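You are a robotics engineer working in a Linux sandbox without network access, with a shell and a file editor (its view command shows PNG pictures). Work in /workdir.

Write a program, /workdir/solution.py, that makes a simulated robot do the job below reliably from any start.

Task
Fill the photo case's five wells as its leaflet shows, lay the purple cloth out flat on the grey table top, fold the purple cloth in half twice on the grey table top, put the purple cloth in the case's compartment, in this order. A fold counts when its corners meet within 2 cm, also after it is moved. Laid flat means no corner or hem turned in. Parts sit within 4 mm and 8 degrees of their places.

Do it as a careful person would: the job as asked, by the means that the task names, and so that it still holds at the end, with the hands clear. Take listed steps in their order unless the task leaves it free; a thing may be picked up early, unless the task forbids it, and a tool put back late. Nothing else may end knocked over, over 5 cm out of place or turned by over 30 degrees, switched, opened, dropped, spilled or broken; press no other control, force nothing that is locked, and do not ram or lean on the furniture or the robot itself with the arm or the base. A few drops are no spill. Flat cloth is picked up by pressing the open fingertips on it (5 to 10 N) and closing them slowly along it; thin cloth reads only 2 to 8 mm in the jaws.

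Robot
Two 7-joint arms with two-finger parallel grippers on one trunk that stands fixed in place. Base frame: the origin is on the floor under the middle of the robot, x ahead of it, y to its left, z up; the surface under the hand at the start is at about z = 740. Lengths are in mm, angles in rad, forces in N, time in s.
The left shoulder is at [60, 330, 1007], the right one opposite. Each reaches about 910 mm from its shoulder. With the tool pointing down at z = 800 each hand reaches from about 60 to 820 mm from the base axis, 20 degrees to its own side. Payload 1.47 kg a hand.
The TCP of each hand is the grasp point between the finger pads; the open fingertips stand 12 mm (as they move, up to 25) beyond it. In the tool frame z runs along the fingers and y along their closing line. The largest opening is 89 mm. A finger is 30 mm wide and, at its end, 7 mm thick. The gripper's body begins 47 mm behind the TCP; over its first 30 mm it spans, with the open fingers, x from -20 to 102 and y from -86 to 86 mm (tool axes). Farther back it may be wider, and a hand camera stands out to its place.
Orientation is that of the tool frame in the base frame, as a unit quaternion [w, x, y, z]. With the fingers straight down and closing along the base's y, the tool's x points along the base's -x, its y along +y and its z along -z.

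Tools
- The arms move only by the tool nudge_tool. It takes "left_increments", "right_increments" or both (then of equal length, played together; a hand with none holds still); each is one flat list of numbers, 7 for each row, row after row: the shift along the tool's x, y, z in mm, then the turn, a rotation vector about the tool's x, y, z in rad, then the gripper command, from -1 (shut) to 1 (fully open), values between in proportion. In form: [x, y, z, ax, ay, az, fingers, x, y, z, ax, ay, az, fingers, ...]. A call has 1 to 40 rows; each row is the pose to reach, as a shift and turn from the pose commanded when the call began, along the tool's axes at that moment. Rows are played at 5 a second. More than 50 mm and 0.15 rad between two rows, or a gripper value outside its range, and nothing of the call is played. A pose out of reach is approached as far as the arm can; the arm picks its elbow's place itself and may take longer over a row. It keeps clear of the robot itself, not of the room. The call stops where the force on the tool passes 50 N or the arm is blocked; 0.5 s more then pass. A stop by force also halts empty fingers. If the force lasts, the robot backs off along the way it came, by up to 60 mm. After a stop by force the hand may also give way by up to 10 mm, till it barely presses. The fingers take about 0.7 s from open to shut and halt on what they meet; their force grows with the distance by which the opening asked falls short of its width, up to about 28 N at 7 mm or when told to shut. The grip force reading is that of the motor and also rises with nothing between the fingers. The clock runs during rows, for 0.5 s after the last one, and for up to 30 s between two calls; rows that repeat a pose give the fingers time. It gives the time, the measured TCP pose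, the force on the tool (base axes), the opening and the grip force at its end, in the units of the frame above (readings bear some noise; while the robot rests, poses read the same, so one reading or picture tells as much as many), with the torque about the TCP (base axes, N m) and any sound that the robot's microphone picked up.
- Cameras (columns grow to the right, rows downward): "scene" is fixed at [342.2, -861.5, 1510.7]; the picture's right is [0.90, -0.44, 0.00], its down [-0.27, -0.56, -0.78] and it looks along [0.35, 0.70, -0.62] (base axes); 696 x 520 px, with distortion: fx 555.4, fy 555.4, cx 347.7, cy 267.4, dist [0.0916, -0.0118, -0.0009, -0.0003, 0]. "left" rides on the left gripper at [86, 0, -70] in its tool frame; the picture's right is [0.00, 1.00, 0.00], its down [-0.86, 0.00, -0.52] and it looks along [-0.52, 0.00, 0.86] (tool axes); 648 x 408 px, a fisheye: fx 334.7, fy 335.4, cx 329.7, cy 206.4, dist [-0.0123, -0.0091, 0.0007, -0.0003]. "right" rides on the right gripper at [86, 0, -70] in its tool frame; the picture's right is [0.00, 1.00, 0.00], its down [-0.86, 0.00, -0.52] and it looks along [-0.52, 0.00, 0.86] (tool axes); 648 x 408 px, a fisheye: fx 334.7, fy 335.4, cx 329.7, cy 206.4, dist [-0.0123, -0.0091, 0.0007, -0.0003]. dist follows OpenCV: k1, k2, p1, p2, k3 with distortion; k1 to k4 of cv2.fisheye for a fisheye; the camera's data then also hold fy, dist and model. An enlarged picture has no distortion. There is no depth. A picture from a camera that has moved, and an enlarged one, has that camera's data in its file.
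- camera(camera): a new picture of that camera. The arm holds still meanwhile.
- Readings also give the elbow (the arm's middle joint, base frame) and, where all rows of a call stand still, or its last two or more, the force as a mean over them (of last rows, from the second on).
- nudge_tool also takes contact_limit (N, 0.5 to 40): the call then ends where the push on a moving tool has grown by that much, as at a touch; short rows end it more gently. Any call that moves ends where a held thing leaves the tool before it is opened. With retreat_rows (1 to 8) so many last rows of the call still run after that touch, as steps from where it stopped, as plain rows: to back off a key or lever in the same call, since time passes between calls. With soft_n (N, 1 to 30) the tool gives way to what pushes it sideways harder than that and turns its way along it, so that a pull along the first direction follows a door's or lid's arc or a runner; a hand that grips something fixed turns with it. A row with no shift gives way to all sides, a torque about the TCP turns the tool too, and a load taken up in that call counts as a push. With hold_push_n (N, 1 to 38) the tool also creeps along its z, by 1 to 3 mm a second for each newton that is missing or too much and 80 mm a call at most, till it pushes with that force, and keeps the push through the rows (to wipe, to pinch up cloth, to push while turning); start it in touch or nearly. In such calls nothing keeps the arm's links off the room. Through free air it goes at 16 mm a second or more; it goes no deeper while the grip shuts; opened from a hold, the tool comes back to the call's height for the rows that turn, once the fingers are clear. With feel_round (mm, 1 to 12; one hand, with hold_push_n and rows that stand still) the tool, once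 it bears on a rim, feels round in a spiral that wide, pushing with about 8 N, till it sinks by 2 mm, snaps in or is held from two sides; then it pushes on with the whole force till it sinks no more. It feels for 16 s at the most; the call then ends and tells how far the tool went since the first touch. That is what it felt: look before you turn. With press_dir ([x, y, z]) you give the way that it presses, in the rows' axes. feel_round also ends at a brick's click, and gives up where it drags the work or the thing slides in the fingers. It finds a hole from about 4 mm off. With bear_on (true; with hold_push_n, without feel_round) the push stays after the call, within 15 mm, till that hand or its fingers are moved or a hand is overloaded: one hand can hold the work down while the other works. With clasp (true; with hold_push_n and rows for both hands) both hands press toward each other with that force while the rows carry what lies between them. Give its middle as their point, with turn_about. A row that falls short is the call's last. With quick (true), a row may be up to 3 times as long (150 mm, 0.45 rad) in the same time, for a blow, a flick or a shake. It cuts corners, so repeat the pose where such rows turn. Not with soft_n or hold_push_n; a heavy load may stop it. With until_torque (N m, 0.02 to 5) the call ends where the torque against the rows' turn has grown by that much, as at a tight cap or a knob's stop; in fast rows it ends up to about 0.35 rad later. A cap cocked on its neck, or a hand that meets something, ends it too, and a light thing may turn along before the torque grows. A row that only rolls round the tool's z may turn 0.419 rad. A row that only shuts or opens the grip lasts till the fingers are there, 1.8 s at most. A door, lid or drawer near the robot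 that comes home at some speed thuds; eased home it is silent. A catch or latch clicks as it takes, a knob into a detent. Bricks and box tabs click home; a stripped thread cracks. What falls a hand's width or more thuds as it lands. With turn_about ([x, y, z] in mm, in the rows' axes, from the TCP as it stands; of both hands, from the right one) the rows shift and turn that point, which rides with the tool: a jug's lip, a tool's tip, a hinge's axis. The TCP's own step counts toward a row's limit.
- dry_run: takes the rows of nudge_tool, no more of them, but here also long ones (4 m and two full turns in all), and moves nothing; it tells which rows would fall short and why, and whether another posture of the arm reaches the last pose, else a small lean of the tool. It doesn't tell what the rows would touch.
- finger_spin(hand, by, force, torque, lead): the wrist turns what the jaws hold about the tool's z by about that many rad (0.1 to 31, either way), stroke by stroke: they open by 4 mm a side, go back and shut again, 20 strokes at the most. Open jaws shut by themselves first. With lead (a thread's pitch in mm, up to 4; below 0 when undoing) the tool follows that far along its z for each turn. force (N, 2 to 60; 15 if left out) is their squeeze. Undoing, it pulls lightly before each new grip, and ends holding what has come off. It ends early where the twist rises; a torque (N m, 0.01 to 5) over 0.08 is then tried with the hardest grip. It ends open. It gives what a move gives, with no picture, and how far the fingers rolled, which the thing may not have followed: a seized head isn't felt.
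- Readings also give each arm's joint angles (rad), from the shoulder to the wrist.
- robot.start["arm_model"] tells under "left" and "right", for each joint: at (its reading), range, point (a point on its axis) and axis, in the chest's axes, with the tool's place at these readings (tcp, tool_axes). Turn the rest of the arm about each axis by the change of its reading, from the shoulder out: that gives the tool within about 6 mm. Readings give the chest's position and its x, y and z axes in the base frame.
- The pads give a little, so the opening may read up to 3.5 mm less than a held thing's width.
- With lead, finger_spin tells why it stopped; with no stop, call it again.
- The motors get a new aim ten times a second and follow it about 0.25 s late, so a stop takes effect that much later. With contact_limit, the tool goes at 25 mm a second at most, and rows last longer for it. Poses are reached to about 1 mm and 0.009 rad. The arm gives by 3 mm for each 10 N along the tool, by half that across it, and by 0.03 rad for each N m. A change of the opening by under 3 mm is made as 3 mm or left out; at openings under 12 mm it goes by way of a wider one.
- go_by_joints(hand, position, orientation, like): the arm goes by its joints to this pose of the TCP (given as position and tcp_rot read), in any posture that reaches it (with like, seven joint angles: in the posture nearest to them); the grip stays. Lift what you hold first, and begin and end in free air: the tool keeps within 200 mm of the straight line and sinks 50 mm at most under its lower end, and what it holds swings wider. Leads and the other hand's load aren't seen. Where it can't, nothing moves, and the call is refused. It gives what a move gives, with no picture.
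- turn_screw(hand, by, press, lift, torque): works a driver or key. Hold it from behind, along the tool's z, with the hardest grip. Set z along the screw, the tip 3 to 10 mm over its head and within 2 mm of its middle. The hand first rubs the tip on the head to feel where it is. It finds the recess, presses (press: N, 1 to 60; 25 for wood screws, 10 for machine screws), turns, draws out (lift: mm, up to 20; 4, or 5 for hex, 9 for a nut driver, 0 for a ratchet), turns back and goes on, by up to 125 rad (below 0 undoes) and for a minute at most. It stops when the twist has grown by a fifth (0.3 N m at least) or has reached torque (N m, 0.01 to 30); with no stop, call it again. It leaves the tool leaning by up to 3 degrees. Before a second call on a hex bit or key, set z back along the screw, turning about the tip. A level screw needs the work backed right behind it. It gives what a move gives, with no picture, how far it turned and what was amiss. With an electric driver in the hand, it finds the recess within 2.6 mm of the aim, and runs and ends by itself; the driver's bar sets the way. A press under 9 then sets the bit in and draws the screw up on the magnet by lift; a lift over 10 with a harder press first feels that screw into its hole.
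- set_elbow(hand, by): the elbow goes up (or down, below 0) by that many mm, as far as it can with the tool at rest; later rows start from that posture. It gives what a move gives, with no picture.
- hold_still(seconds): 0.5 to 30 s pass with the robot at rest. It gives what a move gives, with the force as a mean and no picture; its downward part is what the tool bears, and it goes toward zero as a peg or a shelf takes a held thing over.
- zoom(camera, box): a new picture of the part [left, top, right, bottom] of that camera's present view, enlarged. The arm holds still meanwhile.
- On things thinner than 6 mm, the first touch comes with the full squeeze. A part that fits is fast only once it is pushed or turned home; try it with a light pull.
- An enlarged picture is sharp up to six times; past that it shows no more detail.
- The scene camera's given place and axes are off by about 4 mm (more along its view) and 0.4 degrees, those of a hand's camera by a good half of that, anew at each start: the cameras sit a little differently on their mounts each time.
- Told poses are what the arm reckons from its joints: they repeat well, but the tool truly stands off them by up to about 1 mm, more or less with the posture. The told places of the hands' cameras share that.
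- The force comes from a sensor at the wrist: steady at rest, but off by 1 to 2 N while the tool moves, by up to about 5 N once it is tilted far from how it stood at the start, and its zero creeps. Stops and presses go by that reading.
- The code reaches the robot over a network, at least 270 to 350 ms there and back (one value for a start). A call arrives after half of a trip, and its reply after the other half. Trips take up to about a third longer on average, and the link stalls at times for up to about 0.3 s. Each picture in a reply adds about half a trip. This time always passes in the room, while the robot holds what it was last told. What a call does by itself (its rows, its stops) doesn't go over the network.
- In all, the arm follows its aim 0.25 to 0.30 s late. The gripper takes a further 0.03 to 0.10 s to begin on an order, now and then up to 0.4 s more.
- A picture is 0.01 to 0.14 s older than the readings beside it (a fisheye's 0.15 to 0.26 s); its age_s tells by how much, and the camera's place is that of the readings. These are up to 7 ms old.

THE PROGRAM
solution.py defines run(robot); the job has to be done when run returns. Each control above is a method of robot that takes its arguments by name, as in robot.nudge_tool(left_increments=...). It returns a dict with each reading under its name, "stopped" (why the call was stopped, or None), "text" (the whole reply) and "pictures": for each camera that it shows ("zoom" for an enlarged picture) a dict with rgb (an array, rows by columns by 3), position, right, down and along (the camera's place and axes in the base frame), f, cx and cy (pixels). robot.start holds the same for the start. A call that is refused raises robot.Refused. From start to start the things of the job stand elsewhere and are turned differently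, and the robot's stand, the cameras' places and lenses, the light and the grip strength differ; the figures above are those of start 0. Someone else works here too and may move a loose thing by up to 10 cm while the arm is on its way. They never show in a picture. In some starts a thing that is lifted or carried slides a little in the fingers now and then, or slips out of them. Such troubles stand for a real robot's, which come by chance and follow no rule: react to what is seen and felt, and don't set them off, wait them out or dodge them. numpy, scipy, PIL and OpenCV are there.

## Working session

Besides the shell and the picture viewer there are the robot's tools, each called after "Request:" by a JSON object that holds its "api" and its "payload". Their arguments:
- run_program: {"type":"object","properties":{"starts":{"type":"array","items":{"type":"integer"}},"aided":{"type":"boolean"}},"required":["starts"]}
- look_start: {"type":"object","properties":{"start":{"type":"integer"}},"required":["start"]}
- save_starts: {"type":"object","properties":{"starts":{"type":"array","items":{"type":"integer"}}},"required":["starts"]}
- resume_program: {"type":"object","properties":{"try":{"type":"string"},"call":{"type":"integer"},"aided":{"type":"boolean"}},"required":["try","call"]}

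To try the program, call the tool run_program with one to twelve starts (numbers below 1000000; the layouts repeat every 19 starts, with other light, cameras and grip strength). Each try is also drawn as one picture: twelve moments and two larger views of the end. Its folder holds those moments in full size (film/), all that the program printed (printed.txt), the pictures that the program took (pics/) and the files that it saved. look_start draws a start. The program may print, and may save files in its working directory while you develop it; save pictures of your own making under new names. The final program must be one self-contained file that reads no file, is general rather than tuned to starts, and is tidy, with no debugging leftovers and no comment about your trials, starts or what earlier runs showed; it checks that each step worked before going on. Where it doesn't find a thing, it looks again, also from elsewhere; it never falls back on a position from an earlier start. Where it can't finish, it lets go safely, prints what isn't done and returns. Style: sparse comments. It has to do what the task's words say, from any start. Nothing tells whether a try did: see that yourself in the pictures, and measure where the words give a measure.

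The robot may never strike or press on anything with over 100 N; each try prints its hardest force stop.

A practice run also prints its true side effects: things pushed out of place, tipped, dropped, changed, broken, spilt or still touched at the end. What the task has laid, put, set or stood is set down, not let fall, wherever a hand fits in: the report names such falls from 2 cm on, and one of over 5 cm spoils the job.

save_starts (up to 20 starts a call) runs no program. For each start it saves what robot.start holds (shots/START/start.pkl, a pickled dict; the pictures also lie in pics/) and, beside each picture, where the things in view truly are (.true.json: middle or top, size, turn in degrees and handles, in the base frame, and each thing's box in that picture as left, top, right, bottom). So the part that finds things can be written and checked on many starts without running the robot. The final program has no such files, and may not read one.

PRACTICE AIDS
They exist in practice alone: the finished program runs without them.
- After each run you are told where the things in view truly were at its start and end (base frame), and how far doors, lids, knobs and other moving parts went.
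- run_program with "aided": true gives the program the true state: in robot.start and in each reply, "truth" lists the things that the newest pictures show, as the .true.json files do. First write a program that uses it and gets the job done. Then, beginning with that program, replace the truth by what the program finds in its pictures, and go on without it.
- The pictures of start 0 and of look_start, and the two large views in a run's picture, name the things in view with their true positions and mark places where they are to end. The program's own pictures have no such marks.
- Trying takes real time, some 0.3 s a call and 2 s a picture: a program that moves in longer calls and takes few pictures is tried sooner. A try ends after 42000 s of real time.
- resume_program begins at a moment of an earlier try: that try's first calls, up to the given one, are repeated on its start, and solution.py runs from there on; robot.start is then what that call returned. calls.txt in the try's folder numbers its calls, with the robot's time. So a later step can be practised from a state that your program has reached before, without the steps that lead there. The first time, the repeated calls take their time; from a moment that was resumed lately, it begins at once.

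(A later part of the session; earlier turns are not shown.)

```bash
cd /workdir; for d in runs/065* runs/066* runs/067* runs/069*; do echo "== $d"; grep -E "F1Z|STRIP|REP|CURL" $d/log.txt | cut -c1-150; done | head -330
```

```text
== runs/065_start163
  CURL [(-2, 0), (1, 0), (2, 0), (1, 0)] 0.0
  F1Z ['B0', 'T0', 'T0', 'B0']
  STRIP lat [2.0, 0.0, 0.0, -3.0] along [177.0, 172.0, -175.0, -156.0] z [0.0, 0.0, 1.0, 0.0]
== runs/065_start164
  CURL [(1, 0), (2, 0), (-1, 0), (0, 0)] 0.0
  F1Z ['B0', 'B0', 'T0', 'T0']
  STRIP lat [-0.0, -6.0, 2.0, 4.0] along [172.0, 179.0, -168.0, -173.0] z [0.0, 0.0, 0.0, 0.0]
  REP hang fwd [14.0, 8.0, -9.0, -12.0] lat [1.0, -4.0, 2.0, 2.0] z [22.0, 13.0, 13.0, 22.0] max 25 [2.7, 3.1]
  REP steep fwd [13.0, -2.0, -7.0, -4.0] lat [5.0, -3.0, -2.0, -0.0] z [0.0, 0.0, 0.0, 2.0] max 21 [3.1, 3.1]
  REP long fwd [10.0, -3.0, -6.0, -2.0] lat [3.0, -2.0, -2.0, 1.0] z [0.0, 0.0, 0.0, 2.0] max 17 [3.1, 3.1]
  REP yawp no way
  REP yawm fwd [11.0, -2.0, -8.0, -1.0] lat [3.0, -3.0, -2.0, 1.0] z [0.0, 0.0, 0.0, 3.0] max 19 [2.7, 3.1]
  REP base.0 fwd [13.0, 13.0, -8.0, -18.0] lat [3.0, 3.0, -2.0, -4.0] z [10.0, 3.0, 0.0, 10.0] max 33 [2.7, 3.1]
  REP base.1 fwd [12.0, -2.0, -5.0, -5.0] lat [3.0, -2.0, -1.0, 1.0] z [0.0, 0.0, 0.0, 0.0] max 18 [2.7, 3.1]
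  REP base fwd [10.0, -3.0, -6.0, -2.0] lat [3.0, -3.0, -1.0, 1.0] z [0.0, 0.0, 0.0, 3.0] max 17 [3.1, 3.1]
  REP early.0 fwd [9.0, 11.0, -6.0, -14.0] lat [-1.0, 1.0, -1.0, 2.0] z [5.0, 1.0, 0.0, 11.0] max 27 [2.7, 2.7]
  REP early.1 fwd [12.0, -2.0, -6.0, -3.0] lat [2.0, -2.0, -1.0, 1.0] z [0.0, 0.0, 0.0, 1.0] max 18 [2.7, 2.7]
  REP early fwd [11.0, -2.0, -7.0, -2.0] lat [3.0, -2.0, -2.0, 1.0] z [0.0, 0.0, 0.0, 3.0] max 18 [2.7, 2.7]
  REP hang2 fwd [11.0, 10.0, -9.0, -12.0] lat [3.0, 1.0, -1.0, -4.0] z [20.0, 11.0, 8.0, 18.0] max 24 [2.7, 2.7]
  REP seen fwd [12.0, -1.0, -8.0, -3.0] lat [4.0, -1.0, -2.0, -1.0] z [0.0, 0.0, 0.0, 3.0] max 21 [88.9, 32.0]
  REP seen fwd [4.0, -3.0, -3.0, 1.0] lat [3.0, -2.0, -2.0, 0.0] z [5.0, 5.0, 6.0, 8.0] max 9 [88.9, 88.9]
== runs/065_start165
== runs/065_start166
  CURL [(-2, 0), (2, 2), (9, 11), (5, 2)] 0.0
  F1Z ['T2', 'B11', 'B2', 'T0']
  STRIP lat [1.0, -4.0, 1.0, 2.0] along [171.0, 168.0, -175.0, -173.0] z [0.0, 0.0, 0.0, 0.0]
  STRIP lat [3.0, -3.0, -1.0, 1.0] along [167.0, 171.0, -174.0, -173.0] z [2.0, 0.0, 0.0, 0.0]
  REP hang fwd [13.0, 3.0, -8.0, -8.0] lat [12.0, -3.0, -9.0, -1.0] z [14.0, 5.0, 0.0, 4.0] max 33 [2.8, 2.4]
  REP yawp fwd [14.0, -2.0, -9.0, -3.0] lat [14.0, -4.0, -7.0, -3.0] z [0.0, 1.0, 2.0, 2.0] max 30 [3.2, 2.4]
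  REP yawm no way
  REP base.0 fwd [17.0, 1.0, -6.0, -12.0] lat [13.0, -5.0, -5.0, -2.0] z [6.0, 0.0, 0.0, 0.0] max 34 [2.8, 2.4]
  REP base.1 fwd [19.0, -3.0, -10.0, -6.0] lat [12.0, -6.0, -5.0, -1.0] z [0.0, 0.0, 0.0, 0.0] max 33 [2.8, 2.4]
  REP base fwd [12.0, -4.0, -7.0, -1.0] lat [12.0, -5.0, -5.0, -2.0] z [0.0, 1.0, 2.0, 2.0] max 25 [2.8, 2.4]
  REP early.0 fwd [14.0, 0.0, -4.0, -11.0] lat [14.0, -6.0, -5.0, -3.0] z [5.0, 0.0, 0.0, 0.0] max 30 [2.8, 2.4]
  REP early.1 fwd [19.0, -2.0, -10.0, -7.0] lat [13.0, -6.0, -5.0, -1.0] z [0.0, 0.0, 0.0, 0.0] max 34 [2.4, 2.4]
  REP early fwd [13.0, -5.0, -8.0, -1.0] lat [12.0, -5.0, -5.0, -2.0] z [0.0, 1.0, 2.0, 2.0] max 27 [2.8, 2.4]
  REP e60 fwd [11.0, -4.0, -8.0, 0.0] lat [10.0, -4.0, -5.0, -1.0] z [0.0, 1.0, 2.0, 2.0] max 24 [2.4, 2.4]
  REP steep fwd [14.0, -6.0, -8.0, 1.0] lat [9.0, -4.0, -5.0, -0.0] z [0.0, 0.0, 1.0, 1.0] max 27 [2.4, 2.4]
  REP hang2 fwd [16.0, 10.0, -7.0, -18.0] lat [12.0, -3.0, -6.0, -3.0] z [13.0, 0.0, 0.0, 6.0] max 38 [2.4, 2.4]
  REP seen fwd [14.0, -7.0, -8.0, 1.0] lat [12.0, -5.0, -5.0, -2.0] z [0.0, 1.0, 1.0, 3.0] max 28 [88.8, 32.3]
== runs/065_start167
  CURL [(1, 0), (5, 4), (0, 0), (9, 11)] 0.0
  F1Z ['B11', 'T0', 'T4', 'B0']
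  STRIP lat [2.0, -0.0, -1.0, -0.0] along [172.0, 176.0, -168.0, -175.0] z [3.0, 2.0, 0.0, 1.0]
  REP hang fwd [13.0, 9.0, -6.0, -17.0] lat [7.0, -1.0, 0.0, -6.0] z [25.0, 15.0, 15.0, 18.0] max 34 [3.6, 3.9]
  REP yawm no way
  REP base.0 fwd [12.0, 7.0, -5.0, -14.0] lat [8.0, -0.0, -0.0, -7.0] z [15.0, 4.0, 6.0, 9.0] max 31 [3.6, 3.9]
  REP base.1 fwd [12.0, -3.0, -3.0, -5.0] lat [3.0, -2.0, -0.0, -1.0] z [0.0, 0.0, 0.0, 0.0] max 17 [3.6, 3.9]
  REP base fwd [8.0, -5.0, -3.0, -0.0] lat [4.0, -3.0, 0.0, -1.0] z [0.0, 0.0, 0.0, 1.0] max 14 [3.6, 3.9]
  REP early.0 fwd [10.0, 6.0, -4.0, -12.0] lat [5.0, 1.0, -0.0, -6.0] z [12.0, 4.0, 6.0, 12.0] max 24 [3.1, 3.9]
  REP early.1 fwd [8.0, -3.0, -5.0, 0.0] lat [3.0, -1.0, -2.0, -0.0] z [0.0, 0.0, 0.0, 1.0] max 14 [3.1, 3.9]
  REP early fwd [6.0, -3.0, -4.0, 1.0] lat [3.0, -0.0, -1.0, -2.0] z [0.0, 0.0, 0.0, 1.0] max 11 [3.1, 3.9]
  REP e60 fwd [6.0, -3.0, -4.0, 1.0] lat [3.0, -0.0, -2.0, -1.0] z [0.0, 0.0, 0.0, 1.0] max 12 [3.1, 2.9]
  REP steep fwd [11.0, -5.0, -6.0, -1.0] lat [5.0, 0.0, -3.0, -3.0] z [0.0, 0.0, 0.0, 2.0] max 18 [3.1, 2.9]
  REP long fwd [9.0, -4.0, -6.0, 2.0] lat [5.0, -0.0, -3.0, -2.0] z [0.0, 0.0, 0.0, 1.0] max 16 [3.1, 2.9]
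  REP fast fwd [9.0, -5.0, -6.0, 2.0] lat [5.0, -1.0, -2.0, -2.0] z [0.0, 0.0, 0.0, 1.0] max 17 [3.1, 2.9]
  REP hang2 fwd [8.0, 7.0, -4.0, -12.0] lat [8.0, -1.0, -2.0, -5.0] z [18.0, 5.0, 7.0, 14.0] max 24 [2.9, 2.9]
  REP seen fwd [10.0, -6.0, -6.0, 1.0] lat [6.0, -1.0, -2.0, -2.0] z [0.0, 0.0, 0.0, 1.0] max 18 [88.9, 31.7]
  REP seen fwd [8.0, -5.0, -4.0, 0.0] lat [2.0, 3.0, -1.0, -4.0] z [5.0, 5.0, 6.0, 7.0] max 13 [88.9, 88.9]
== runs/065_start168
  CURL [(1, 0), (12, 13), (1, 1), (0, 0)] 0.0
  F1Z ['T0', 'B1', 'B13', 'T0']
  STRIP lat [-4.0, -6.0, 6.0, 4.0] along [176.0, 169.0, -172.0, -169.0] z [0.0, 0.0, 0.0, 1.0]
  REP hang fwd [11.0, 7.0, -1.0, -18.0] lat [0.0, -2.0, 1.0, 1.0] z [25.0, 21.0, 21.0, 27.0] max 29 [3.1, 2.8]
  REP base.0 fwd [11.0, 6.0, -3.0, -15.0] lat [-0.0, -2.0, 2.0, 1.0] z [16.0, 11.0, 11.0, 18.0] max 26 [3.1, 2.8]
  REP base.1 fwd [20.0, -5.0, -10.0, -4.0] lat [-0.0, -5.0, 4.0, 1.0] z [0.0, 0.0, 0.0, 4.0] max 30 [3.1, 2.8]
  REP base fwd [6.0, -5.0, -5.0, 4.0] lat [1.0, -6.0, 3.0, 2.0] z [0.0, 0.0, 0.0, 1.0] max 13 [3.1, 2.8]
  REP early.0 fwd [4.0, 2.0, 0.0, -6.0] lat [-1.0, -2.0, 1.0, 2.0] z [9.0, 7.0, 8.0, 19.0] max 15 [3.1, 2.8]
  REP early.1 fwd [13.0, -4.0, -9.0, 0.0] lat [-0.0, -5.0, 3.0, 2.0] z [0.0, 0.0, 0.0, 5.0] max 22 [3.1, 2.8]
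  REP early fwd [5.0, -5.0, -5.0, 5.0] lat [0.0, -4.0, 2.0, 2.0] z [0.0, 0.0, 0.0, 1.0] max 12 [3.1, 2.8]
  REP e60 fwd [5.0, -5.0, -7.0, 7.0] lat [1.0, -2.0, -0.0, 1.0] z [0.0, 0.0, 0.0, 1.0] max 14 [3.1, 2.8]
  REP steep fwd [5.0, -6.0, -6.0, 7.0] lat [-1.0, -5.0, 3.0, 3.0] z [0.0, 0.0, 0.0, 0.0] max 15 [3.1, 2.8]
  REP long fwd [6.0, -6.0, -7.0, 8.0] lat [-0.0, -4.0, 1.0, 3.0] z [0.0, 0.0, 0.0, 1.0] max 15 [3.1, 2.8]
  REP yawp fwd [11.0, -8.0, -9.0, 6.0] lat [6.0, -4.0, -2.0, 0.0] z [0.0, 0.0, 0.0, 1.0] max 21 [3.1, 2.8]
  REP hang2 fwd [2.0, 2.0, 1.0, -5.0] lat [0.0, -2.0, 0.0, 1.0] z [21.0, 12.0, 12.0, 26.0] max 16 [2.8, 2.8]
  REP seen fwd [7.0, -7.0, -7.0, 7.0] lat [2.0, -4.0, -0.0, 1.0] z [0.0, 0.0, 0.0, 1.0] max 15 [88.7, 32.5]
== runs/065_start169
  CURL [(0, 0), (7, 0), (-1, 0), (0, 0)] 0.0
  F1Z ['T0', 'T0', 'B0', 'B0']
  STRIP lat [1.0, -1.0, -0.0, 1.0] along [167.0, 171.0, -172.0, -176.0] z [4.0, 6.0, 0.0, 0.0]
  REP hang fwd [11.0, 11.0, -10.0, -12.0] lat [4.0, 1.0, -4.0, -0.0] z [24.0, 18.0, 14.0, 20.0] max 25 [3.3, 2.6]
  REP early.0 fwd [12.0, 10.0, -10.0, -12.0] lat [5.0, 1.0, -3.0, -2.0] z [16.0, 9.0, 8.0, 15.0] max 25 [3.3, 2.6]
  REP early.1 fwd [21.0, -8.0, -9.0, -5.0] lat [-9.0, 2.0, 3.0, 4.0] z [0.0, 0.0, 0.0, 3.0] max 33 [3.3, 2.6]
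  REP early fwd [9.0, -3.0, -6.0, -0.0] lat [3.0, -0.0, -3.0, -0.0] z [0.0, 0.0, 1.0, 2.0] max 16 [3.6, 2.6]
  REP e60 fwd [8.0, -3.0, -7.0, 2.0] lat [1.0, 2.0, -4.0, 2.0] z [0.0, 0.0, 2.0, 3.0] max 16 [3.3, 2.6]
  REP steep fwd [9.0, -5.0, -6.0, 1.0] lat [0.0, -1.0, -2.0, 2.0] z [0.0, 0.0, 1.0, 2.0] max 15 [3.3, 2.6]
  REP long fwd [10.0, -4.0, -7.0, 2.0] lat [2.0, 2.0, -5.0, 0.0] z [0.0, 0.0, 1.0, 3.0] max 18 [3.3, 2.6]
  REP yawp fwd [10.0, -5.0, -7.0, 2.0] lat [1.0, 0.0, -2.0, 1.0] z [0.0, 0.0, 2.0, 3.0] max 17 [3.3, 2.6]
  REP yawm fwd [30.0, -13.0, -15.0, -3.0] lat [-27.0, 8.0, 6.0, 12.0] z [-1.0, 0.0, 1.0, 1.0] max 56 [3.3, 2.6]
  REP fast fwd [31.0, -11.0, -15.0, -4.0] lat [-24.0, 9.0, 5.0, 9.0] z [-1.0, 0.0, 1.0, 2.0] max 54 [3.3, 2.6]
  REP hang2 fwd [17.0, 6.0, -12.0, -11.0] lat [-7.0, 6.0, 1.0, 0.0] z [30.0, 12.0, 11.0, 23.0] max 35 [2.6, 2.6]
  REP seen fwd [32.0, -13.0, -16.0, -4.0] lat [-23.0, 9.0, 5.0, 8.0] z [-1.0, 0.0, 1.0, 2.0] max 55 [88.4, 31.7]
  REP seen fwd [10.0, -4.0, -9.0, 3.0] lat [1.0, 3.0, -1.0, -3.0] z [6.0, 5.0, 7.0, 9.0] max 18 [88.4, 88.4]
== runs/065_start170
  CURL [(0, 0), (3, 2), (3, 0), (3, 2)] 0.0
  F1Z ['B2', 'T0', 'T2', 'B0']
  STRIP lat [-3.0, -5.0, 3.0, 4.0] along [157.0, 175.0, -171.0, -171.0] z [1.0, 2.0, 3.0, 5.0]
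  REP hang fwd [8.0, 10.0, -7.0, -11.0] lat [-3.0, -2.0, 0.0, 4.0] z [35.0, 17.0, 16.0, 25.0] max 25 [4.8, 3.6]
  REP e60 fwd [15.0, -4.0, -8.0, -2.0] lat [1.0, -1.0, -2.0, 2.0] z [7.0, 3.0, 10.0, 10.0] max 23 [4.4, 3.6]
  REP steep fwd [14.0, -5.0, -7.0, -3.0] lat [2.0, -0.0, -2.0, 0.0] z [3.0, 2.0, 7.0, 7.0] max 21 [4.4, 3.6]
  REP long fwd [15.0, -3.0, -8.0, -3.0] lat [1.0, 2.0, -3.0, -1.0] z [5.0, 6.0, 9.0, 9.0] max 23 [4.4, 3.6]
  REP yawp no way
  REP yawm fwd [12.0, -3.0, -7.0, -2.0] lat [-0.0, 2.0, -2.0, 1.0] z [4.0, 4.0, 8.0, 8.0] max 20 [4.4, 3.6]
  REP base.0 fwd [7.0, 5.0, -5.0, -7.0] lat [-2.0, 2.0, -2.0, 2.0] z [23.0, 9.0, 8.0, 15.0] max 19 [4.4, 3.6]
  REP base.1 fwd [17.0, -1.0, -10.0, -6.0] lat [-2.0, 2.0, -1.0, 1.0] z [7.0, 0.0, 0.0, 1.0] max 28 [4.4, 3.6]
  REP base fwd [14.0, -2.0, -6.0, -5.0] lat [0.0, 2.0, -2.0, 0.0] z [3.0, 4.0, 8.0, 8.0] max 21 [4.4, 3.6]
  REP hang2 fwd [7.0, 5.0, -5.0, -7.0] lat [-2.0, 2.0, -2.0, 2.0] z [31.0, 18.0, 16.0, 23.0] max 20 [4.4, 3.6]
  REP seen fwd [13.0, -2.0, -6.0, -5.0] lat [0.0, 3.0, -2.0, -1.0] z [4.0, 3.0, 8.0, 9.0] max 20 [88.4, 31.9]
  REP seen fwd [1.0, -2.0, -2.0, 3.0] lat [-0.0, 2.0, -3.0, 1.0] z [8.0, 9.0, 15.0, 15.0] max 8 [88.4, 88.8]
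== runs/065_start171
  CURL [(7, 9), (4, 6), (9, 14), (3, 5)] 0.2
  F1Z ['T5', 'T9', 'B6', 'B14']
  STRIP lat [6.0, -12.0, 1.0, 4.0] along [171.0, 151.0, -173.0, -169.0] z [15.0, 0.0, 0.0, 15.0]
  REP seen fwd [3.0, -1.0, -4.0, 3.0] lat [-6.0, 1.0, 4.0, 0.0] z [0.0, 6.0, 6.0, 27.0] max 28 [88.8, 32.0]
  REP seen fwd [-1.0, -2.0, -0.0, 3.0] lat [1.0, 1.0, 3.0, -5.0] z [5.0, 10.0, 11.0, 25.0] max 21 [88.8, 86.5]
== runs/065_start172
  CURL [(0, -2), (2, 0), (4, 5), (-1, 0)] 0.0
  F1Z ['B0', 'B5', 'T0', 'T-2']
  STRIP lat [1.0, -2.0, -1.0, 2.0] along [173.0, 170.0, -169.0, -172.0] z [0.0, 0.0, 0.0, 0.0]
  REP hang fwd [11.0, 5.0, 2.0, -17.0] lat [1.0, -3.0, -0.0, 2.0] z [16.0, 15.0, 11.0, 19.0] max 28 [2.8, 5.6]
  REP long fwd [10.0, 4.0, -8.0, -5.0] lat [3.0, -3.0, -1.0, 1.0] z [0.0, 0.0, 1.0, 1.0] max 18 [3.2, 5.6]
  REP yawp no way
  REP yawm fwd [6.0, 1.0, -5.0, -3.0] lat [1.0, -5.0, 1.0, 3.0] z [0.0, 0.0, 0.0, 1.0] max 11 [3.2, 5.6]
  REP base.0 fwd [7.0, 0.0, -4.0, -4.0] lat [-0.0, -5.0, 3.0, 3.0] z [3.0, 3.0, 1.0, 5.0] max 12 [3.2, 5.6]
  REP base.1 fwd [9.0, 2.0, -4.0, -7.0] lat [0.0, -6.0, 2.0, 3.0] z [0.0, 0.0, 0.0, 0.0] max 16 [3.2, 5.2]
  REP base fwd [8.0, 1.0, -4.0, -4.0] lat [1.0, -4.0, 2.0, 2.0] z [0.0, 0.0, 0.0, 1.0] max 12 [3.2, 5.6]
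  REP early.0 fwd [4.0, 4.0, -1.0, -8.0] lat [1.0, -5.0, 2.0, 2.0] z [3.0, 2.0, 2.0, 7.0] max 14 [3.2, 5.2]
  REP early.1 fwd [9.0, 2.0, -6.0, -6.0] lat [1.0, -5.0, 1.0, 2.0] z [0.0, 0.0, 0.0, 1.0] max 15 [3.2, 5.2]
  REP early fwd [8.0, 2.0, -6.0, -4.0] lat [2.0, -4.0, 0.0, 2.0] z [0.0, 0.0, 0.0, 1.0] max 13 [3.2, 5.6]
  REP e60 no way
  REP hang2 fwd [4.0, 2.0, -1.0, -5.0] lat [0.0, -5.0, 2.0, 3.0] z [12.0, 10.0, 9.0, 14.0] max 11 [3.2, 5.2]
  REP seen fwd [6.0, 1.0, -4.0, -3.0] lat [1.0, -5.0, 1.0, 3.0] z [0.0, 0.0, 0.0, 1.0] max 10 [88.8, 32.4]
  REP seen fwd [1.0, 0.0, -3.0, 1.0] lat [1.0, -4.0, 0.0, 3.0] z [5.0, 5.0, 6.0, 7.0] max 8 [88.8, 88.8]
== runs/065_start173
  CURL [(0, 2), (2, 0), (-2, 0), (1, 0)] 0.0
  F1Z ['B0', 'B0', 'T0', 'T2']
  STRIP lat [3.0, 1.0, -2.0, -2.0] along [171.0, 173.0, -172.0, -174.0] z [2.0, 2.0, 0.0, 3.0]
  CURL [(0, 0), (2, 0), (-1, 0), (1, 0)] 0.0
  F1Z ['B0', 'B0', 'T0', 'T0']
  STRIP lat [4.0, -12.0, 4.0, 4.0] along [172.0, 164.0, -169.0, -175.0] z [2.0, 6.0, 0.0, 0.0]
  REP seen fwd [10.0, 6.0, -11.0, -4.0] lat [7.0, -18.0, 6.0, 5.0] z [0.0, -1.0, 1.0, 4.0] max 30 [88.7, 32.5]
  REP seen fwd [3.0, -2.0, -2.0, 2.0] lat [2.0, -6.0, 2.0, 1.0] z [5.0, 5.0, 9.0, 10.0] max 9 [88.7, 88.7]
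== runs/065_start175
  CURL [(3, 0), (5, 6), (-2, 0), (1, 0)] 0.0
  F1Z ['T0', 'T6', 'B0', 'B0']
  STRIP lat [-1.0, -1.0, 2.0, -1.0] along [171.0, 175.0, -171.0, -167.0] z [7.0, 0.0, 0.0, 3.0]
  REP hang fwd [17.0, 14.0, -13.0, -18.0] lat [-1.0, 2.0, 4.0, -6.0] z [24.0, 6.0, 11.0, 20.0] max 36 [2.7, 2.4]
  REP base.0 fwd [21.0, 14.0, -15.0, -19.0] lat [-1.0, 1.0, 5.0, -4.0] z [14.0, 0.0, 2.0, 11.0] max 40 [2.7, 2.4]
  REP base.1 fwd [31.0, -10.0, -13.0, -9.0] lat [-7.0, 7.0, 4.0, -3.0] z [0.0, 0.0, 0.0, 4.0] max 45 [2.7, 2.4]
  REP base fwd [11.0, -8.0, -7.0, 4.0] lat [-6.0, 4.0, 0.0, 1.0] z [0.0, 0.0, 2.0, 5.0] max 22 [2.7, 2.4]
  REP early.0 fwd [18.0, 11.0, -15.0, -13.0] lat [-4.0, 2.0, 4.0, -2.0] z [10.0, 0.0, 4.0, 14.0] max 35 [2.7, 2.4]
  REP early.1 fwd [22.0, -9.0, -10.0, -3.0] lat [-7.0, 6.0, 3.0, -2.0] z [0.0, 0.0, 0.0, 4.0] max 34 [2.7, 2.4]
  REP early fwd [10.0, -8.0, -7.0, 5.0] lat [-8.0, 5.0, 1.0, 2.0] z [0.0, 0.0, 2.0, 4.0] max 22 [2.7, 2.4]
  REP e60 fwd [8.0, -8.0, -8.0, 7.0] lat [-9.0, 5.0, 1.0, 3.0] z [0.0, 0.0, 3.0, 6.0] max 21 [2.4, 2.4]
  REP steep fwd [26.0, -13.0, -13.0, -1.0] lat [-35.0, 13.0, 9.0, 12.0] z [7.0, 0.0, 1.0, 2.0] max 62 [2.4, 2.4]
  REP long fwd [20.0, -12.0, -11.0, 4.0] lat [-27.0, 9.0, 7.0, 11.0] z [6.0, 0.0, 1.0, 3.0] max 49 [2.4, 2.4]
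  REP yawp fwd [14.0, -9.0, -10.0, 5.0] lat [-3.0, 5.0, -2.0, 0.0] z [-1.0, 0.0, 2.0, 4.0] max 24 [2.4, 2.4]
  REP fast fwd [12.0, -10.0, -9.0, 8.0] lat [-8.0, 3.0, 1.0, 4.0] z [0.0, 0.0, 3.0, 4.0] max 25 [2.4, 2.4]
  REP hang2 fwd [10.0, 13.0, -9.0, -13.0] lat [2.0, -6.0, 4.0, -0.0] z [24.0, 4.0, 8.0, 22.0] max 32 [2.4, 2.4]
  REP seen fwd [11.0, -8.0, -10.0, 7.0] lat [-7.0, 4.0, -1.0, 4.0] z [0.0, 0.0, 4.0, 4.0] max 23 [88.4, 31.6]
  REP seen fwd [10.0, -6.0, -9.0, 5.0] lat [-1.0, 5.0, 1.0, -5.0] z [5.0, 5.0, 10.0, 11.0] max 19 [88.4, 88.4]
== runs/066_start176
== runs/066_start177
  CURL [(-3, 0), (-1, 0), (2, 2), (1, 0)] 0.0
  F1Z ['B2', 'B0', 'T0', 'T0']
  STRIP lat [4.0, 1.0, -3.0, -3.0] along [173.0, 173.0, -172.0, -170.0] z [0.0, 0.0, 0.0, 1.0] inset 11
  REP seen fwd [10.0, -4.0, -5.0, -0.0] lat [5.0, -1.0, -3.0, -0.0] z [0.0, 1.0, 1.0, 2.0] max 17 [88.9, 31.7]
  REP seen fwd [10.0, -4.0, -5.0, -0.0] lat [5.0, -1.0, -3.0, -0.0] z [0.0, 1.0, 1.0, 2.0] max 17 [88.6, 31.7]
  REP seen fwd [-1.0, -0.0, -1.0, 2.0] lat [-2.0, 4.0, -2.0, 1.0] z [0.0, 1.0, 1.0, 2.0] max 6 [88.6, 31.7]
  REP seen fwd [-1.0, -1.0, -1.0, 4.0] lat [-2.0, 2.0, -1.0, 0.0] z [5.0, 7.0, 8.0, 8.0] max 6 [88.6, 88.6]
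== runs/066_start178
  CURL [(-1, 0), (0, 0), (3, 0), (6, 7)] 0.0
  F1Z ['T0', 'T0', 'B7', 'B0']
  STRIP lat [2.0, 1.0, -2.0, -1.0] along [169.0, 175.0, -168.0, -174.0] z [2.0, 0.0, 0.0, 0.0] inset 10
  REP seen fwd [10.0, -3.0, -4.0, -3.0] lat [5.0, -0.0, -3.0, -1.0] z [0.0, 5.0, 5.0, 6.0] max 17 [88.7, 32.0]
  REP seen fwd [2.0, -1.0, -1.0, 1.0] lat [-2.0, 2.0, -2.0, 1.0] z [0.0, 5.0, 5.0, 6.0] max 7 [88.4, 32.0]
  REP seen fwd [1.0, -3.0, 0.0, 1.0] lat [-1.0, 0.0, -2.0, 2.0] z [6.0, 9.0, 9.0, 10.0] max 5 [88.4, 88.7]
== runs/066_start179
  CURL [(0, -2), (2, -1), (-2, 0), (-1, 0)] 0.0
  F1Z ['T0', 'B0', 'B-1', 'T-2']
  STRIP lat [-2.0, -2.0, 2.0, 2.0] along [173.0, 171.0, -175.0, -169.0] z [0.0, 0.0, 0.0, 1.0] inset 10
  REP seen fwd [8.0, -6.0, -5.0, 3.0] lat [1.0, -6.0, 3.0, 2.0] z [0.0, 0.0, 0.0, 2.0] max 16 [89.0, 32.0]
  REP seen fwd [3.0, -3.0, -4.0, 3.0] lat [-4.0, -2.0, 5.0, 2.0] z [0.0, 1.0, 2.0, 3.0] max 12 [89.0, 32.0]
  REP seen fwd [2.0, -3.0, -4.0, 4.0] lat [-4.0, -2.0, 4.0, 1.0] z [5.0, 6.0, 7.0, 8.0] max 10 [89.0, 89.0]
== runs/066_start180
  CURL [(1, 0), (-1, 0), (-1, 0), (5, 9)] 0.0
  F1Z ['B0', 'T0', 'T0', 'B9']
  STRIP lat [1.0, -0.0, -2.0, 1.0] along [173.0, 175.0, -172.0, -172.0] z [0.0, 0.0, 0.0, 5.0] inset 10
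  REP seen fwd [14.0, -4.0, -5.0, -4.0] lat [2.0, 0.0, -3.0, 0.0] z [6.0, 2.0, 3.0, 7.0] max 20 [32.5, 88.9]
  REP seen fwd [14.0, -4.0, -5.0, -4.0] lat [2.0, 0.0, -3.0, 0.0] z [6.0, 2.0, 3.0, 7.0] max 20 [38.5, 88.9]
  REP seen fwd [1.0, -0.0, -1.0, -0.0] lat [-3.0, 4.0, -3.0, 1.0] z [0.0, 0.0, 1.0, 4.0] max 7 [88.9, 88.9]
  REP seen fwd [-0.0, 0.0, -2.0, 2.0] lat [-2.0, 3.0, -2.0, 2.0] z [5.0, 5.0, 7.0, 11.0] max 7 [88.9, 88.9]
== runs/066_start181
  CURL [(2, 0), (0, 0), (0, 0), (2, 0)] 0.0
  F1Z ['B0', 'T0', 'T0', 'B0']
  STRIP lat [2.0, -2.0, 0.0, 1.0] along [169.0, 172.0, -172.0, -166.0] z [0.0, 0.0, 0.0, 0.0] inset 10
  REP seen fwd [10.0, -7.0, -8.0, 5.0] lat [3.0, -5.0, 1.0, 1.0] z [1.0, 0.0, 0.0, 2.0] max 19 [88.5, 32.1]
  REP seen fwd [1.0, -1.0, -5.0, 4.0] lat [-4.0, -2.0, 2.0, 3.0] z [0.0, 1.0, 1.0, 2.0] max 9 [88.5, 32.1]
  REP seen fwd [1.0, -1.0, -5.0, 4.0] lat [-4.0, -2.0, 2.0, 3.0] z [0.0, 1.0, 1.0, 2.0] max 9 [88.8, 32.1]
  REP seen fwd [-2.0, -3.0, -6.0, 10.0] lat [-2.0, -1.0, 3.0, -1.0] z [5.0, 6.0, 7.0, 8.0] max 17 [88.8, 88.5]
== runs/066_start182
  CURL [(0, 0), (10, 0), (6, 4), (1, 0)] 0.0
  F1Z ['T0', 'T0', 'B4', 'B0']
  STRIP lat [2.0, -2.0, -1.0, 1.0] along [162.0, 172.0, -172.0, -176.0] z [2.0, 1.0, 0.0, 0.0] inset 10
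  STRIP lat [3.0, -1.0, -1.0, -0.0] along [163.0, 172.0, -172.0, -175.0] z [3.0, 3.0, 0.0, 1.0] inset 21
  REP seen fwd [17.0, -7.0, -9.0, -2.0] lat [4.0, -1.0, -5.0, 2.0] z [0.0, 0.0, 7.0, 4.0] max 29 [88.3, 31.9]
  REP seen fwd [3.0, -0.0, -5.0, 2.0] lat [-2.0, 1.0, -3.0, 3.0] z [0.0, 1.0, 7.0, 4.0] max 11 [88.3, 31.9]
  REP seen fwd [1.0, -1.0, -3.0, 2.0] lat [0.0, 1.0, -5.0, 4.0] z [5.0, 6.0, 14.0, 10.0] max 11 [88.3, 86.4]
== runs/066_start183
  CURL [(0, 0), (-1, 0), (-4, 0), (-3, -3)] 0.0
  F1Z ['B0', 'T0', 'T0', 'B-3']
  STRIP lat [-2.0, -6.0, 2.0, 6.0] along [174.0, 169.0, -174.0, -171.0] z [0.0, 0.0, 0.0, 0.0] inset 11
  STRIP lat [-2.0, -4.0, 2.0, 4.0] along [173.0, 170.0, -174.0, -172.0] z [0.0, 0.0, 0.0, 0.0] inset 20
  REP seen fwd [6.0, 1.0, -4.0, -2.0] lat [-14.0, 5.0, 4.0, 5.0] z [-1.0, 0.0, 1.0, 2.0] max 21 [88.8, 32.3]
  REP seen fwd [0.0, 0.0, -0.0, -0.0] lat [-5.0, 1.0, 1.0, 3.0] z [0.0, 0.0, 1.0, 2.0] max 8 [88.8, 31.5]
  REP seen fwd [4.0, 0.0, -1.0, -3.0] lat [-2.0, 0.0, -1.0, 2.0] z [5.0, 5.0, 6.0, 7.0] max 8 [88.8, 88.8]
== runs/066_start184
  CURL [(-1, 0), (11, 0), (3, 0), (-1, 0)] 0.0
  F1Z ['B0', 'B0', 'T0', 'T0']
  STRIP lat [6.0, 1.0, -3.0, -4.0] along [172.0, 178.0, -168.0, -171.0] z [0.0, 0.0, 0.0, 0.0] inset 11
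  REP seen fwd [12.0, -7.0, -5.0, -0.0] lat [7.0, 2.0, -6.0, -3.0] z [2.0, 0.0, 3.0, 4.0] max 22 [88.4, 31.6]
  REP seen fwd [-0.0, -4.0, -0.0, 4.0] lat [-5.0, 5.0, -0.0, 0.0] z [0.0, 0.0, 2.0, 3.0] max 10 [88.8, 31.6]
  REP seen fwd [-2.0, -3.0, 0.0, 5.0] lat [-2.0, 4.0, -1.0, -1.0] z [5.0, 6.0, 7.0, 8.0] max 10 [88.8, 88.4]
== runs/066_start185
  CURL [(-2, -2), (-2, 0), (2, 3), (3, 0)] 0.0
  F1Z ['T0', 'B-2', 'B0', 'T3']
  STRIP lat [1.0, -1.0, -2.0, 2.0] along [174.0, 173.0, -172.0, -171.0] z [1.0, 0.0, 4.0, 7.0] inset 10
  REP seen fwd [4.0, -5.0, -3.0, 5.0] lat [2.0, -6.0, 2.0, 2.0] z [0.0, 0.0, 4.0, 5.0] max 14 [88.8, 31.5]
  REP seen fwd [1.0, -2.0, -3.0, 5.0] lat [-1.0, -1.0, 1.0, 1.0] z [0.0, 1.0, 6.0, 6.0] max 9 [88.5, 31.5]
  REP seen fwd [-1.0, -3.0, -2.0, 7.0] lat [-1.0, -0.0, 1.0, 1.0] z [5.0, 6.0, 11.0, 11.0] max 11 [88.5, 88.8]
== runs/066_start186
  CURL [(2, 0), (-1, 0), (1, 0), (-1, 0)] 0.0
  F1Z ['T0', 'T0', 'B0', 'B0']
  STRIP lat [1.0, 0.0, -1.0, -0.0] along [166.0, 175.0, -171.0, -175.0] z [3.0, 3.0, 2.0, 3.0] inset 10
  STRIP lat [4.0, 1.0, -3.0, -2.0] along [160.0, 174.0, -174.0, -176.0] z [2.0, 4.0, 2.0, 3.0] inset 20
  REP seen fwd [21.0, -7.0, -8.0, -5.0] lat [13.0, -26.0, 5.0, 7.0] z [5.0, 4.0, 14.0, 14.0] max 48 [88.8, 31.5]
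  REP seen fwd [21.0, -7.0, -8.0, -5.0] lat [13.0, -26.0, 5.0, 7.0] z [5.0, 4.0, 14.0, 14.0] max 48 [86.7, 31.5]
  REP seen fwd [1.0, -1.0, -2.0, 1.0] lat [-5.0, 1.0, 0.0, 3.0] z [0.0, 0.0, 5.0, 4.0] max 9 [88.5, 31.5]
  REP seen fwd [-0.0, -1.0, -2.0, 2.0] lat [-4.0, 2.0, 0.0, 2.0] z [5.0, 5.0, 10.0, 9.0] max 7 [88.5, 88.5]
== runs/066_start187
  CURL [(0, 0), (0, 0), (4, 0), (1, 0)] 0.0
  F1Z ['B0', 'T0', 'T0', 'B0']
  STRIP lat [10.0, -6.0, 7.0, -11.0] along [173.0, 157.0, -175.0, -153.0] z [0.0, 7.0, 1.0, 1.0] inset 10
  REP seen fwd [-1.0, 7.0, -15.0, 9.0] lat [15.0, -11.0, 8.0, -12.0] z [0.0, 1.0, 2.0, 4.0] max 31 [88.8, 32.4]
  REP seen fwd [-8.0, 8.0, -11.0, 10.0] lat [11.0, -7.0, 9.0, -13.0] z [0.0, 0.0, 2.0, 3.0] max 31 [88.8, 32.4]
  REP seen fwd [-4.0, 7.0, -8.0, 6.0] lat [12.0, -10.0, 11.0, -14.0] z [5.0, 5.0, 9.0, 8.0] max 29 [32.0, 88.8]
== runs/067_start188
== runs/067_start189
== runs/067_start190
== runs/067_start191
== runs/067_start192
== runs/067_start193
== runs/067_start194
== runs/067_start195
== runs/067_start196
== runs/067_start197
== runs/067_start198
== runs/067_start199
== runs/069_start212
  CURL [(14, 5), (-1, 0), (-2, 0), (1, 0)] 0.1
  F1Z ['B0', 'B5', 'T0', 'T0']
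  STRIP lat [-1.0, -2.0, 1.0, 2.0] along [166.0, 171.0, -170.0, -172.0] z [0.0, 0.0, 0.0, 0.0] inset 10
  REP seen fwd [12.0, -7.0, -6.0, 0.0] lat [1.0, -4.0, -2.0, 5.0] z [0.0, 0.0, 3.0, 2.0] max 20 [88.7, 32.4]
  REP seen fwd [3.0, -2.0, -2.0, 2.0] lat [-7.0, -0.0, 1.0, 6.0] z [0.0, 0.0, 3.0, 2.0] max 13 [88.7, 32.4]
  REP seen fwd [2.0, -6.0, 4.0, 1.0] lat [11.0, -0.0, -8.0, -3.0] z [4.0, 5.0, 6.0, 6.0] max 19 [88.7, 88.7]
== runs/069_start213
  CURL [(2, 0), (11, 13), (3, 0), (-2, 0)] 0.0
  F1Z ['T0', 'B14', 'B0', 'T0']
  STRIP lat [1.0, -18.0, 9.0, 9.0] along [165.0, 149.0, -168.0, -171.0] z [1.0, -1.0, 3.0, 4.0] inset 10
  REP seen fwd [7.0, -4.0, -2.0, -1.0] lat [3.0, -5.0, 1.0, 1.0] z [0.0, 4.0, 5.0, 6.0] max 14 [88.9, 32.0]
  REP seen fwd [2.0, -1.0, -2.0, 1.0] lat [0.0, -2.0, 1.0, 0.0] z [0.0, 3.0, 5.0, 6.0] max 6 [88.9, 32.0]
  REP seen fwd [0.0, -1.0, -2.0, 3.0] lat [-0.0, -2.0, 1.0, 1.0] z [5.0, 11.0, 12.0, 12.0] max 8 [88.9, 88.9]
== runs/069_start214
  CURL [(1, 0), (1, 2), (6, 6), (3, 2)] 0.0
  F1Z ['T0', 'B5', 'B1', 'T0']
  STRIP lat [-1.0, -0.0, 0.0, 2.0] along [171.0, 172.0, -174.0, -168.0] z [2.0, 0.0, 0.0, 0.0] inset 10
  REP seen fwd [10.0, -7.0, -7.0, 4.0] lat [3.0, -2.0, -1.0, -0.0] z [0.0, 0.0, 1.0, 1.0] max 17 [88.7, 31.9]
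  REP seen fwd [4.0, -4.0, -5.0, 4.0] lat [-2.0, -0.0, 3.0, -0.0] z [0.0, 0.0, 1.0, 3.0] max 10 [88.7, 31.9]
  REP seen fwd [2.0, -3.0, -4.0, 5.0] lat [-2.0, -0.0, 2.0, 0.0] z [5.0, 6.0, 7.0, 8.0] max 9 [31.6, 88.7]
== runs/069_start215
  CURL [(1, 0), (7, 0), (4, 4), (2, 0)] 0.0
  F1Z ['B3', 'B0', 'T0', 'T0']
  STRIP lat [3.0, -0.0, -2.0, -0.0] along [170.0, 175.0, -169.0, -175.0] z [2.0, 0.0, 0.0, 0.0] inset 10
  REP seen fwd [11.0, -3.0, -6.0, -2.0] lat [5.0, -1.0, -6.0, 1.0] z [0.0, 1.0, 3.0, 2.0] max 21 [88.8, 32.4]
  REP seen fwd [1.0, -2.0, -3.0, 3.0] lat [-5.0, -2.0, -1.0, 8.0] z [2.0, 3.0, 4.0, 0.0] max 13 [88.8, 32.4]
  REP seen fwd [-2.0, -2.0, -2.0, 6.0] lat [-3.0, -0.0, -1.0, 4.0] z [7.0, 9.0, 10.0, 8.0] max 11 [88.8, 88.8]
== runs/069_start216
  CURL [(-1, 0), (3, 0), (3, 0), (1, 0)] 0.0
  F1Z ['T0', 'B0', 'B0', 'T0']
  STRIP lat [-2.0, -4.0, 3.0, 3.0] along [173.0, 169.0, -175.0, -170.0] z [0.0, 0.0, 0.0, 0.0] inset 11
  STRIP lat [-4.0, -4.0, 4.0, 4.0] along [172.0, 171.0, -175.0, -169.0] z [0.0, 0.0, 0.0, 0.0] inset 21
  STRIP lat [-5.0, -4.0, 4.0, 4.0] along [172.0, 171.0, -175.0, -169.0] z [0.0, 0.0, 0.0, 0.0] inset 14
  REP seen fwd [7.0, -5.0, -5.0, 3.0] lat [-2.0, -7.0, 4.0, 5.0] z [0.0, 0.0, 1.0, 1.0] max 14 [88.8, 31.5]
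  REP seen fwd [2.0, -1.0, -3.0, 1.0] lat [-1.0, -3.0, 4.0, 1.0] z [0.0, 0.0, 1.0, 2.0] max 7 [88.8, 31.5]
  REP seen fwd [2.0, 1.0, -4.0, 2.0] lat [1.0, -4.0, 0.0, 3.0] z [5.0, 5.0, 6.0, 7.0] max 6 [88.8, 88.8]
== runs/069_start217
  CURL [(0, 0), (2, 0), (-3, 0), (-1, 0)] 0.0
  F1Z ['T0', 'B0', 'B0', 'T0']
  STRIP lat [2.0, -4.0, 0.0, 1.0] along [170.0, 167.0, -174.0, -170.0] z [8.0, 5.0, 0.0, 0.0] inset 11
  REP seen fwd [13.0, -7.0, -7.0, 2.0] lat [4.0, -4.0, 0.0, -0.0] z [2.0, 0.0, 2.0, 3.0] max 21 [88.8, 32.0]
  REP seen fwd [4.0, -3.0, -4.0, 4.0] lat [-1.0, -2.0, 1.0, 1.0] z [0.0, 1.0, 3.0, 4.0] max 9 [88.8, 32.0]
  REP seen fwd [2.0, -3.0, -3.0, 5.0] lat [-1.0, -1.0, 0.0, 2.0] z [7.0, 9.0, 10.0, 9.0] max 8 [88.8, 88.8]
== runs/069_start218
  CURL [(-3, 0), (6, 7), (2, 1), (-1, 0)] 0.0
  F1Z ['B4', 'T0', 'T0', 'B1']
  STRIP lat [-3.0, 1.0, 0.0, 2.0] along [174.0, 171.0, -167.0, -172.0] z [0.0, 0.0, 0.0, 0.0] inset 10
  REP seen fwd [13.0, -2.0, -4.0, -7.0] lat [3.0, 1.0, -3.0, -1.0] z [1.0, 1.0, 1.0, 2.0] max 20 [88.8, 32.0]
  REP seen fwd [-0.0, 0.0, 1.0, -1.0] lat [-3.0, 5.0, -2.0, 0.0] z [0.0, 3.0, 3.0, 4.0] max 9 [88.8, 32.3]
  REP seen fwd [-2.0, -0.0, 0.0, 2.0] lat [-1.0, 4.0, -2.0, -0.0] z [8.0, 9.0, 9.0, 10.0] max 6 [88.8, 88.8]
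== runs/069_start219
  CURL [(0, 0), (1, 0), (4, 0), (6, 7)] 0.0
  F1Z ['B0', 'T0', 'T5', 'B0']
  STRIP lat [3.0, 1.0, 2.0, -5.0] along [175.0, 171.0, -174.0, -149.0] z [5.0, 2.0, 2.0, 0.0] inset 10
  REP seen fwd [7.0, -8.0, -10.0, 11.0] lat [6.0, -3.0, 1.0, -4.0] z [0.0, 0.0, 3.0, 3.0] max 21 [88.9, 31.9]
  REP seen fwd [3.0, -4.0, -5.0, 7.0] lat [-0.0, -3.0, 2.0, 1.0] z [0.0, 0.0, 1.0, 2.0] max 12 [88.9, 31.9]
  REP seen fwd [3.0, -4.0, -5.0, 7.0] lat [-0.0, -3.0, 2.0, 1.0] z [0.0, 0.0, 1.0, 2.0] max 12 [88.9, 31.9]
  REP seen fwd [-0.0, -4.0, -4.0, 9.0] lat [-0.0, -2.0, 3.0, -1.0] z [5.0, 5.0, 6.0, 8.0] max 14 [88.9, 88.9]
== runs/069_start220
  CURL [(-1, 0), (5, 3), (0, 0), (1, 0)] 0.0
  F1Z ['B2', 'B0', 'T0', 'T0']
  STRIP lat [1.0, -5.0, 2.0, 3.0] along [173.0, 172.0, -171.0, -172.0] z [3.0, 2.0, 0.0, 0.0] inset 10
  REP seen fwd [11.0, -2.0, -8.0, -1.0] lat [5.0, -5.0, -3.0, 4.0] z [3.0, 0.0, 6.0, 4.0] max 20 [88.8, 32.0]
  REP seen fwd [2.0, 0.0, -3.0, 1.0] lat [-1.0, -3.0, -0.0, 4.0] z [2.0, 2.0, 7.0, 6.0] max 8 [88.3, 32.0]
  REP seen fwd [1.0, 1.0, -2.0, 1.0] lat [-0.0, -4.0, -1.0, 4.0] z [6.0, 6.0, 10.0, 9.0] max 9 [88.3, 88.8]
== runs/069_start221
  CURL [(1, 0), (13, 14), (1, 0), (10, 12)] 1.3
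  F1Z ['B0', 'B14', 'T0', 'T12']
  STRIP lat [5.0, 2.0, -3.0, -4.0] along [175.0, 169.0, -172.0, -169.0] z [0.0, 0.0, 0.0, 14.0] inset 11
  REP seen fwd [11.0, -6.0, -6.0, 1.0] lat [9.0, -7.0, 0.0, -2.0] z [0.0, 0.0, 2.0, 17.0] max 23 [88.4, 31.6]
```

```bash
cd /workdir; cat v/f1crop.py; grep -n "class View" -A48 src/base.py; ls -d runs/06[3-9]* | wc -l; du -sh runs; df -h . | tail -1
```

```text
from dev import *
from sheet import sheet
rows=pickle.load(open('v/f1rows.pkl','rb')); items=[]
for r in rows:
    if int(r['d'][5:8])<int(sys.argv[1]): continue
    v=load(f"{r['d']}/pk/{r['flats'][0]:03d}.pkl"); C=r['C']; sh=Silhouette(v,C[:,:2].mean(0),742)
    for k in (1,3):
        if C[k,2]-741>5: continue
        c=sh.edges[:,0][np.linalg.norm(sh.edges[:,0]-C[k,:2],axis=1).argmin()]
        a=unit(C[(k+1)%4,:2]-C[k,:2]); b=unit(C[k-1,:2]-C[k,:2])
        g=lattice((-15,-15),(65,65),0.4); P=c+g[...,:1]*a+g[...,1:]*b
        px=v.project(at(P,742)).astype(np.float32); im=cv2.remap(np.asarray(pickle_rgb:=cv2.imdecode(pickle.load(open(f"{r['d']}/pk/{r['flats'][0]:03d}.pkl",'rb'))['rgb'],1)),px[...,0],px[...,1],cv2.INTER_LINEAR)[:,:,::-1].astype(float)
        m=np.median(im[100:,100:],axis=(0,1)); im=np.clip((im/m-1)*2.2*128+128,0,255).astype(np.uint8).copy()
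        cv2.putText(im,f"{r['d'][-3:]} c{k} {'T' if r['top'][k] else 'B'}{r['miss'][k]:.0f}",(45,190),0,.6,(0,0,255),2)
        items.append((r['miss'][k],im))
items.sort(key=lambda t:-t[0]); sheet([im for _,im in items[:48]],'v/a.png',8,190)
159:class View:
160-    """A picture with its camera model."""
161-
162-    def __init__(self, picture, tool=None, mount=None, cast=(0, 0, 0)):
163-        self.rgb = np.ascontiguousarray(picture["rgb"], np.uint8)
164-        self.size = np.array(self.rgb.shape[1::-1])
165-        self.cast = cast
166-        self.told_origin = np.array(picture["position"], float)
167-        axes = np.array([picture["right"], picture["down"], picture["along"]], float).T
168-        u, _, vt = np.linalg.svd(axes)
169-        self.told_axes = u @ vt
170-        self.focal = np.array([picture["f"], picture.get("fy", picture["f"])], float)
171-        self.centre = np.array([picture["cx"], picture["cy"]], float)
172-        self.model = picture.get("model")
173-        self.dist = np.array(picture.get("dist", np.zeros(5)), float)
174-        self.tool = tool
175-        self.remount(mount)
176-
177-    def remount(self, mount):
178-        self.origin, self.axes = self.told_origin, self.told_axes
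179-        if mount is not None and self.tool is not None:
180-            tool_rot = self.tool[1]
181-            self.origin = self.told_origin + tool_rot @ mount[:3]
182-            self.axes = Rotation.from_rotvec(tool_rot @ mount[3:] / 1000).as_matrix() @ self.told_axes
183-
184-    @cached_property
185-    def raw_tone(self):
186-        red, green, blue = cv2.split(np.log((cv2.GaussianBlur(self.rgb.astype(np.float32), (0, 0), 0.8) + 8) / 160))
187-        tone = cv2.merge([red - green, green - blue, (red + green + blue) / 3])
188-        for block in [*finger_blocks(self.tool[2]), GRIPPER_BODY[0]] if self.tool else []:
189-            points = self.tool[0] + skin([block + [[-1], [1]]], 15) @ self.tool[1].T
190-            hull = cv2.convexHull(np.int32(np.clip(self.project(points), -9999, 9999)))
191-            cv2.fillConvexPoly(tone, hull, (np.nan,) * 3)
192-        return tone
193-
194-    def tone_at(self, pixels):
195-        """Logs of red over green, green over blue and brightness; NaN outside the picture and on the gripper."""
196-        flat = np.asarray(pixels, np.float32).reshape(-1, 2)
197-        rows = np.zeros((len(flat) // 1024 + 1, 1024, 2), np.float32)
198-        rows.reshape(-1, 2)[:len(flat)] = np.clip(flat, -9, 9999)
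199-        tone = cv2.remap(self.raw_tone, rows, None, cv2.INTER_LINEAR, borderValue=(np.nan,) * 3)
200-        return tone.reshape(-1, 3)[:len(flat)].reshape(np.shape(pixels)[:-1] + (3,)) - np.float32(self.cast)
201-
202-    def tone(self, points):
203-        return self.tone_at(self.project(points))
204-
205-    def _spread(self, theta):
206-        k, t2 = self.dist, theta * theta
207-        return 1 + t2 * (k[0] + t2 * (k[1] + t2 * (k[2] + t2 * k[3])))
84
13G	runs
/dev/vda        252G   15G   67G  19% /
```

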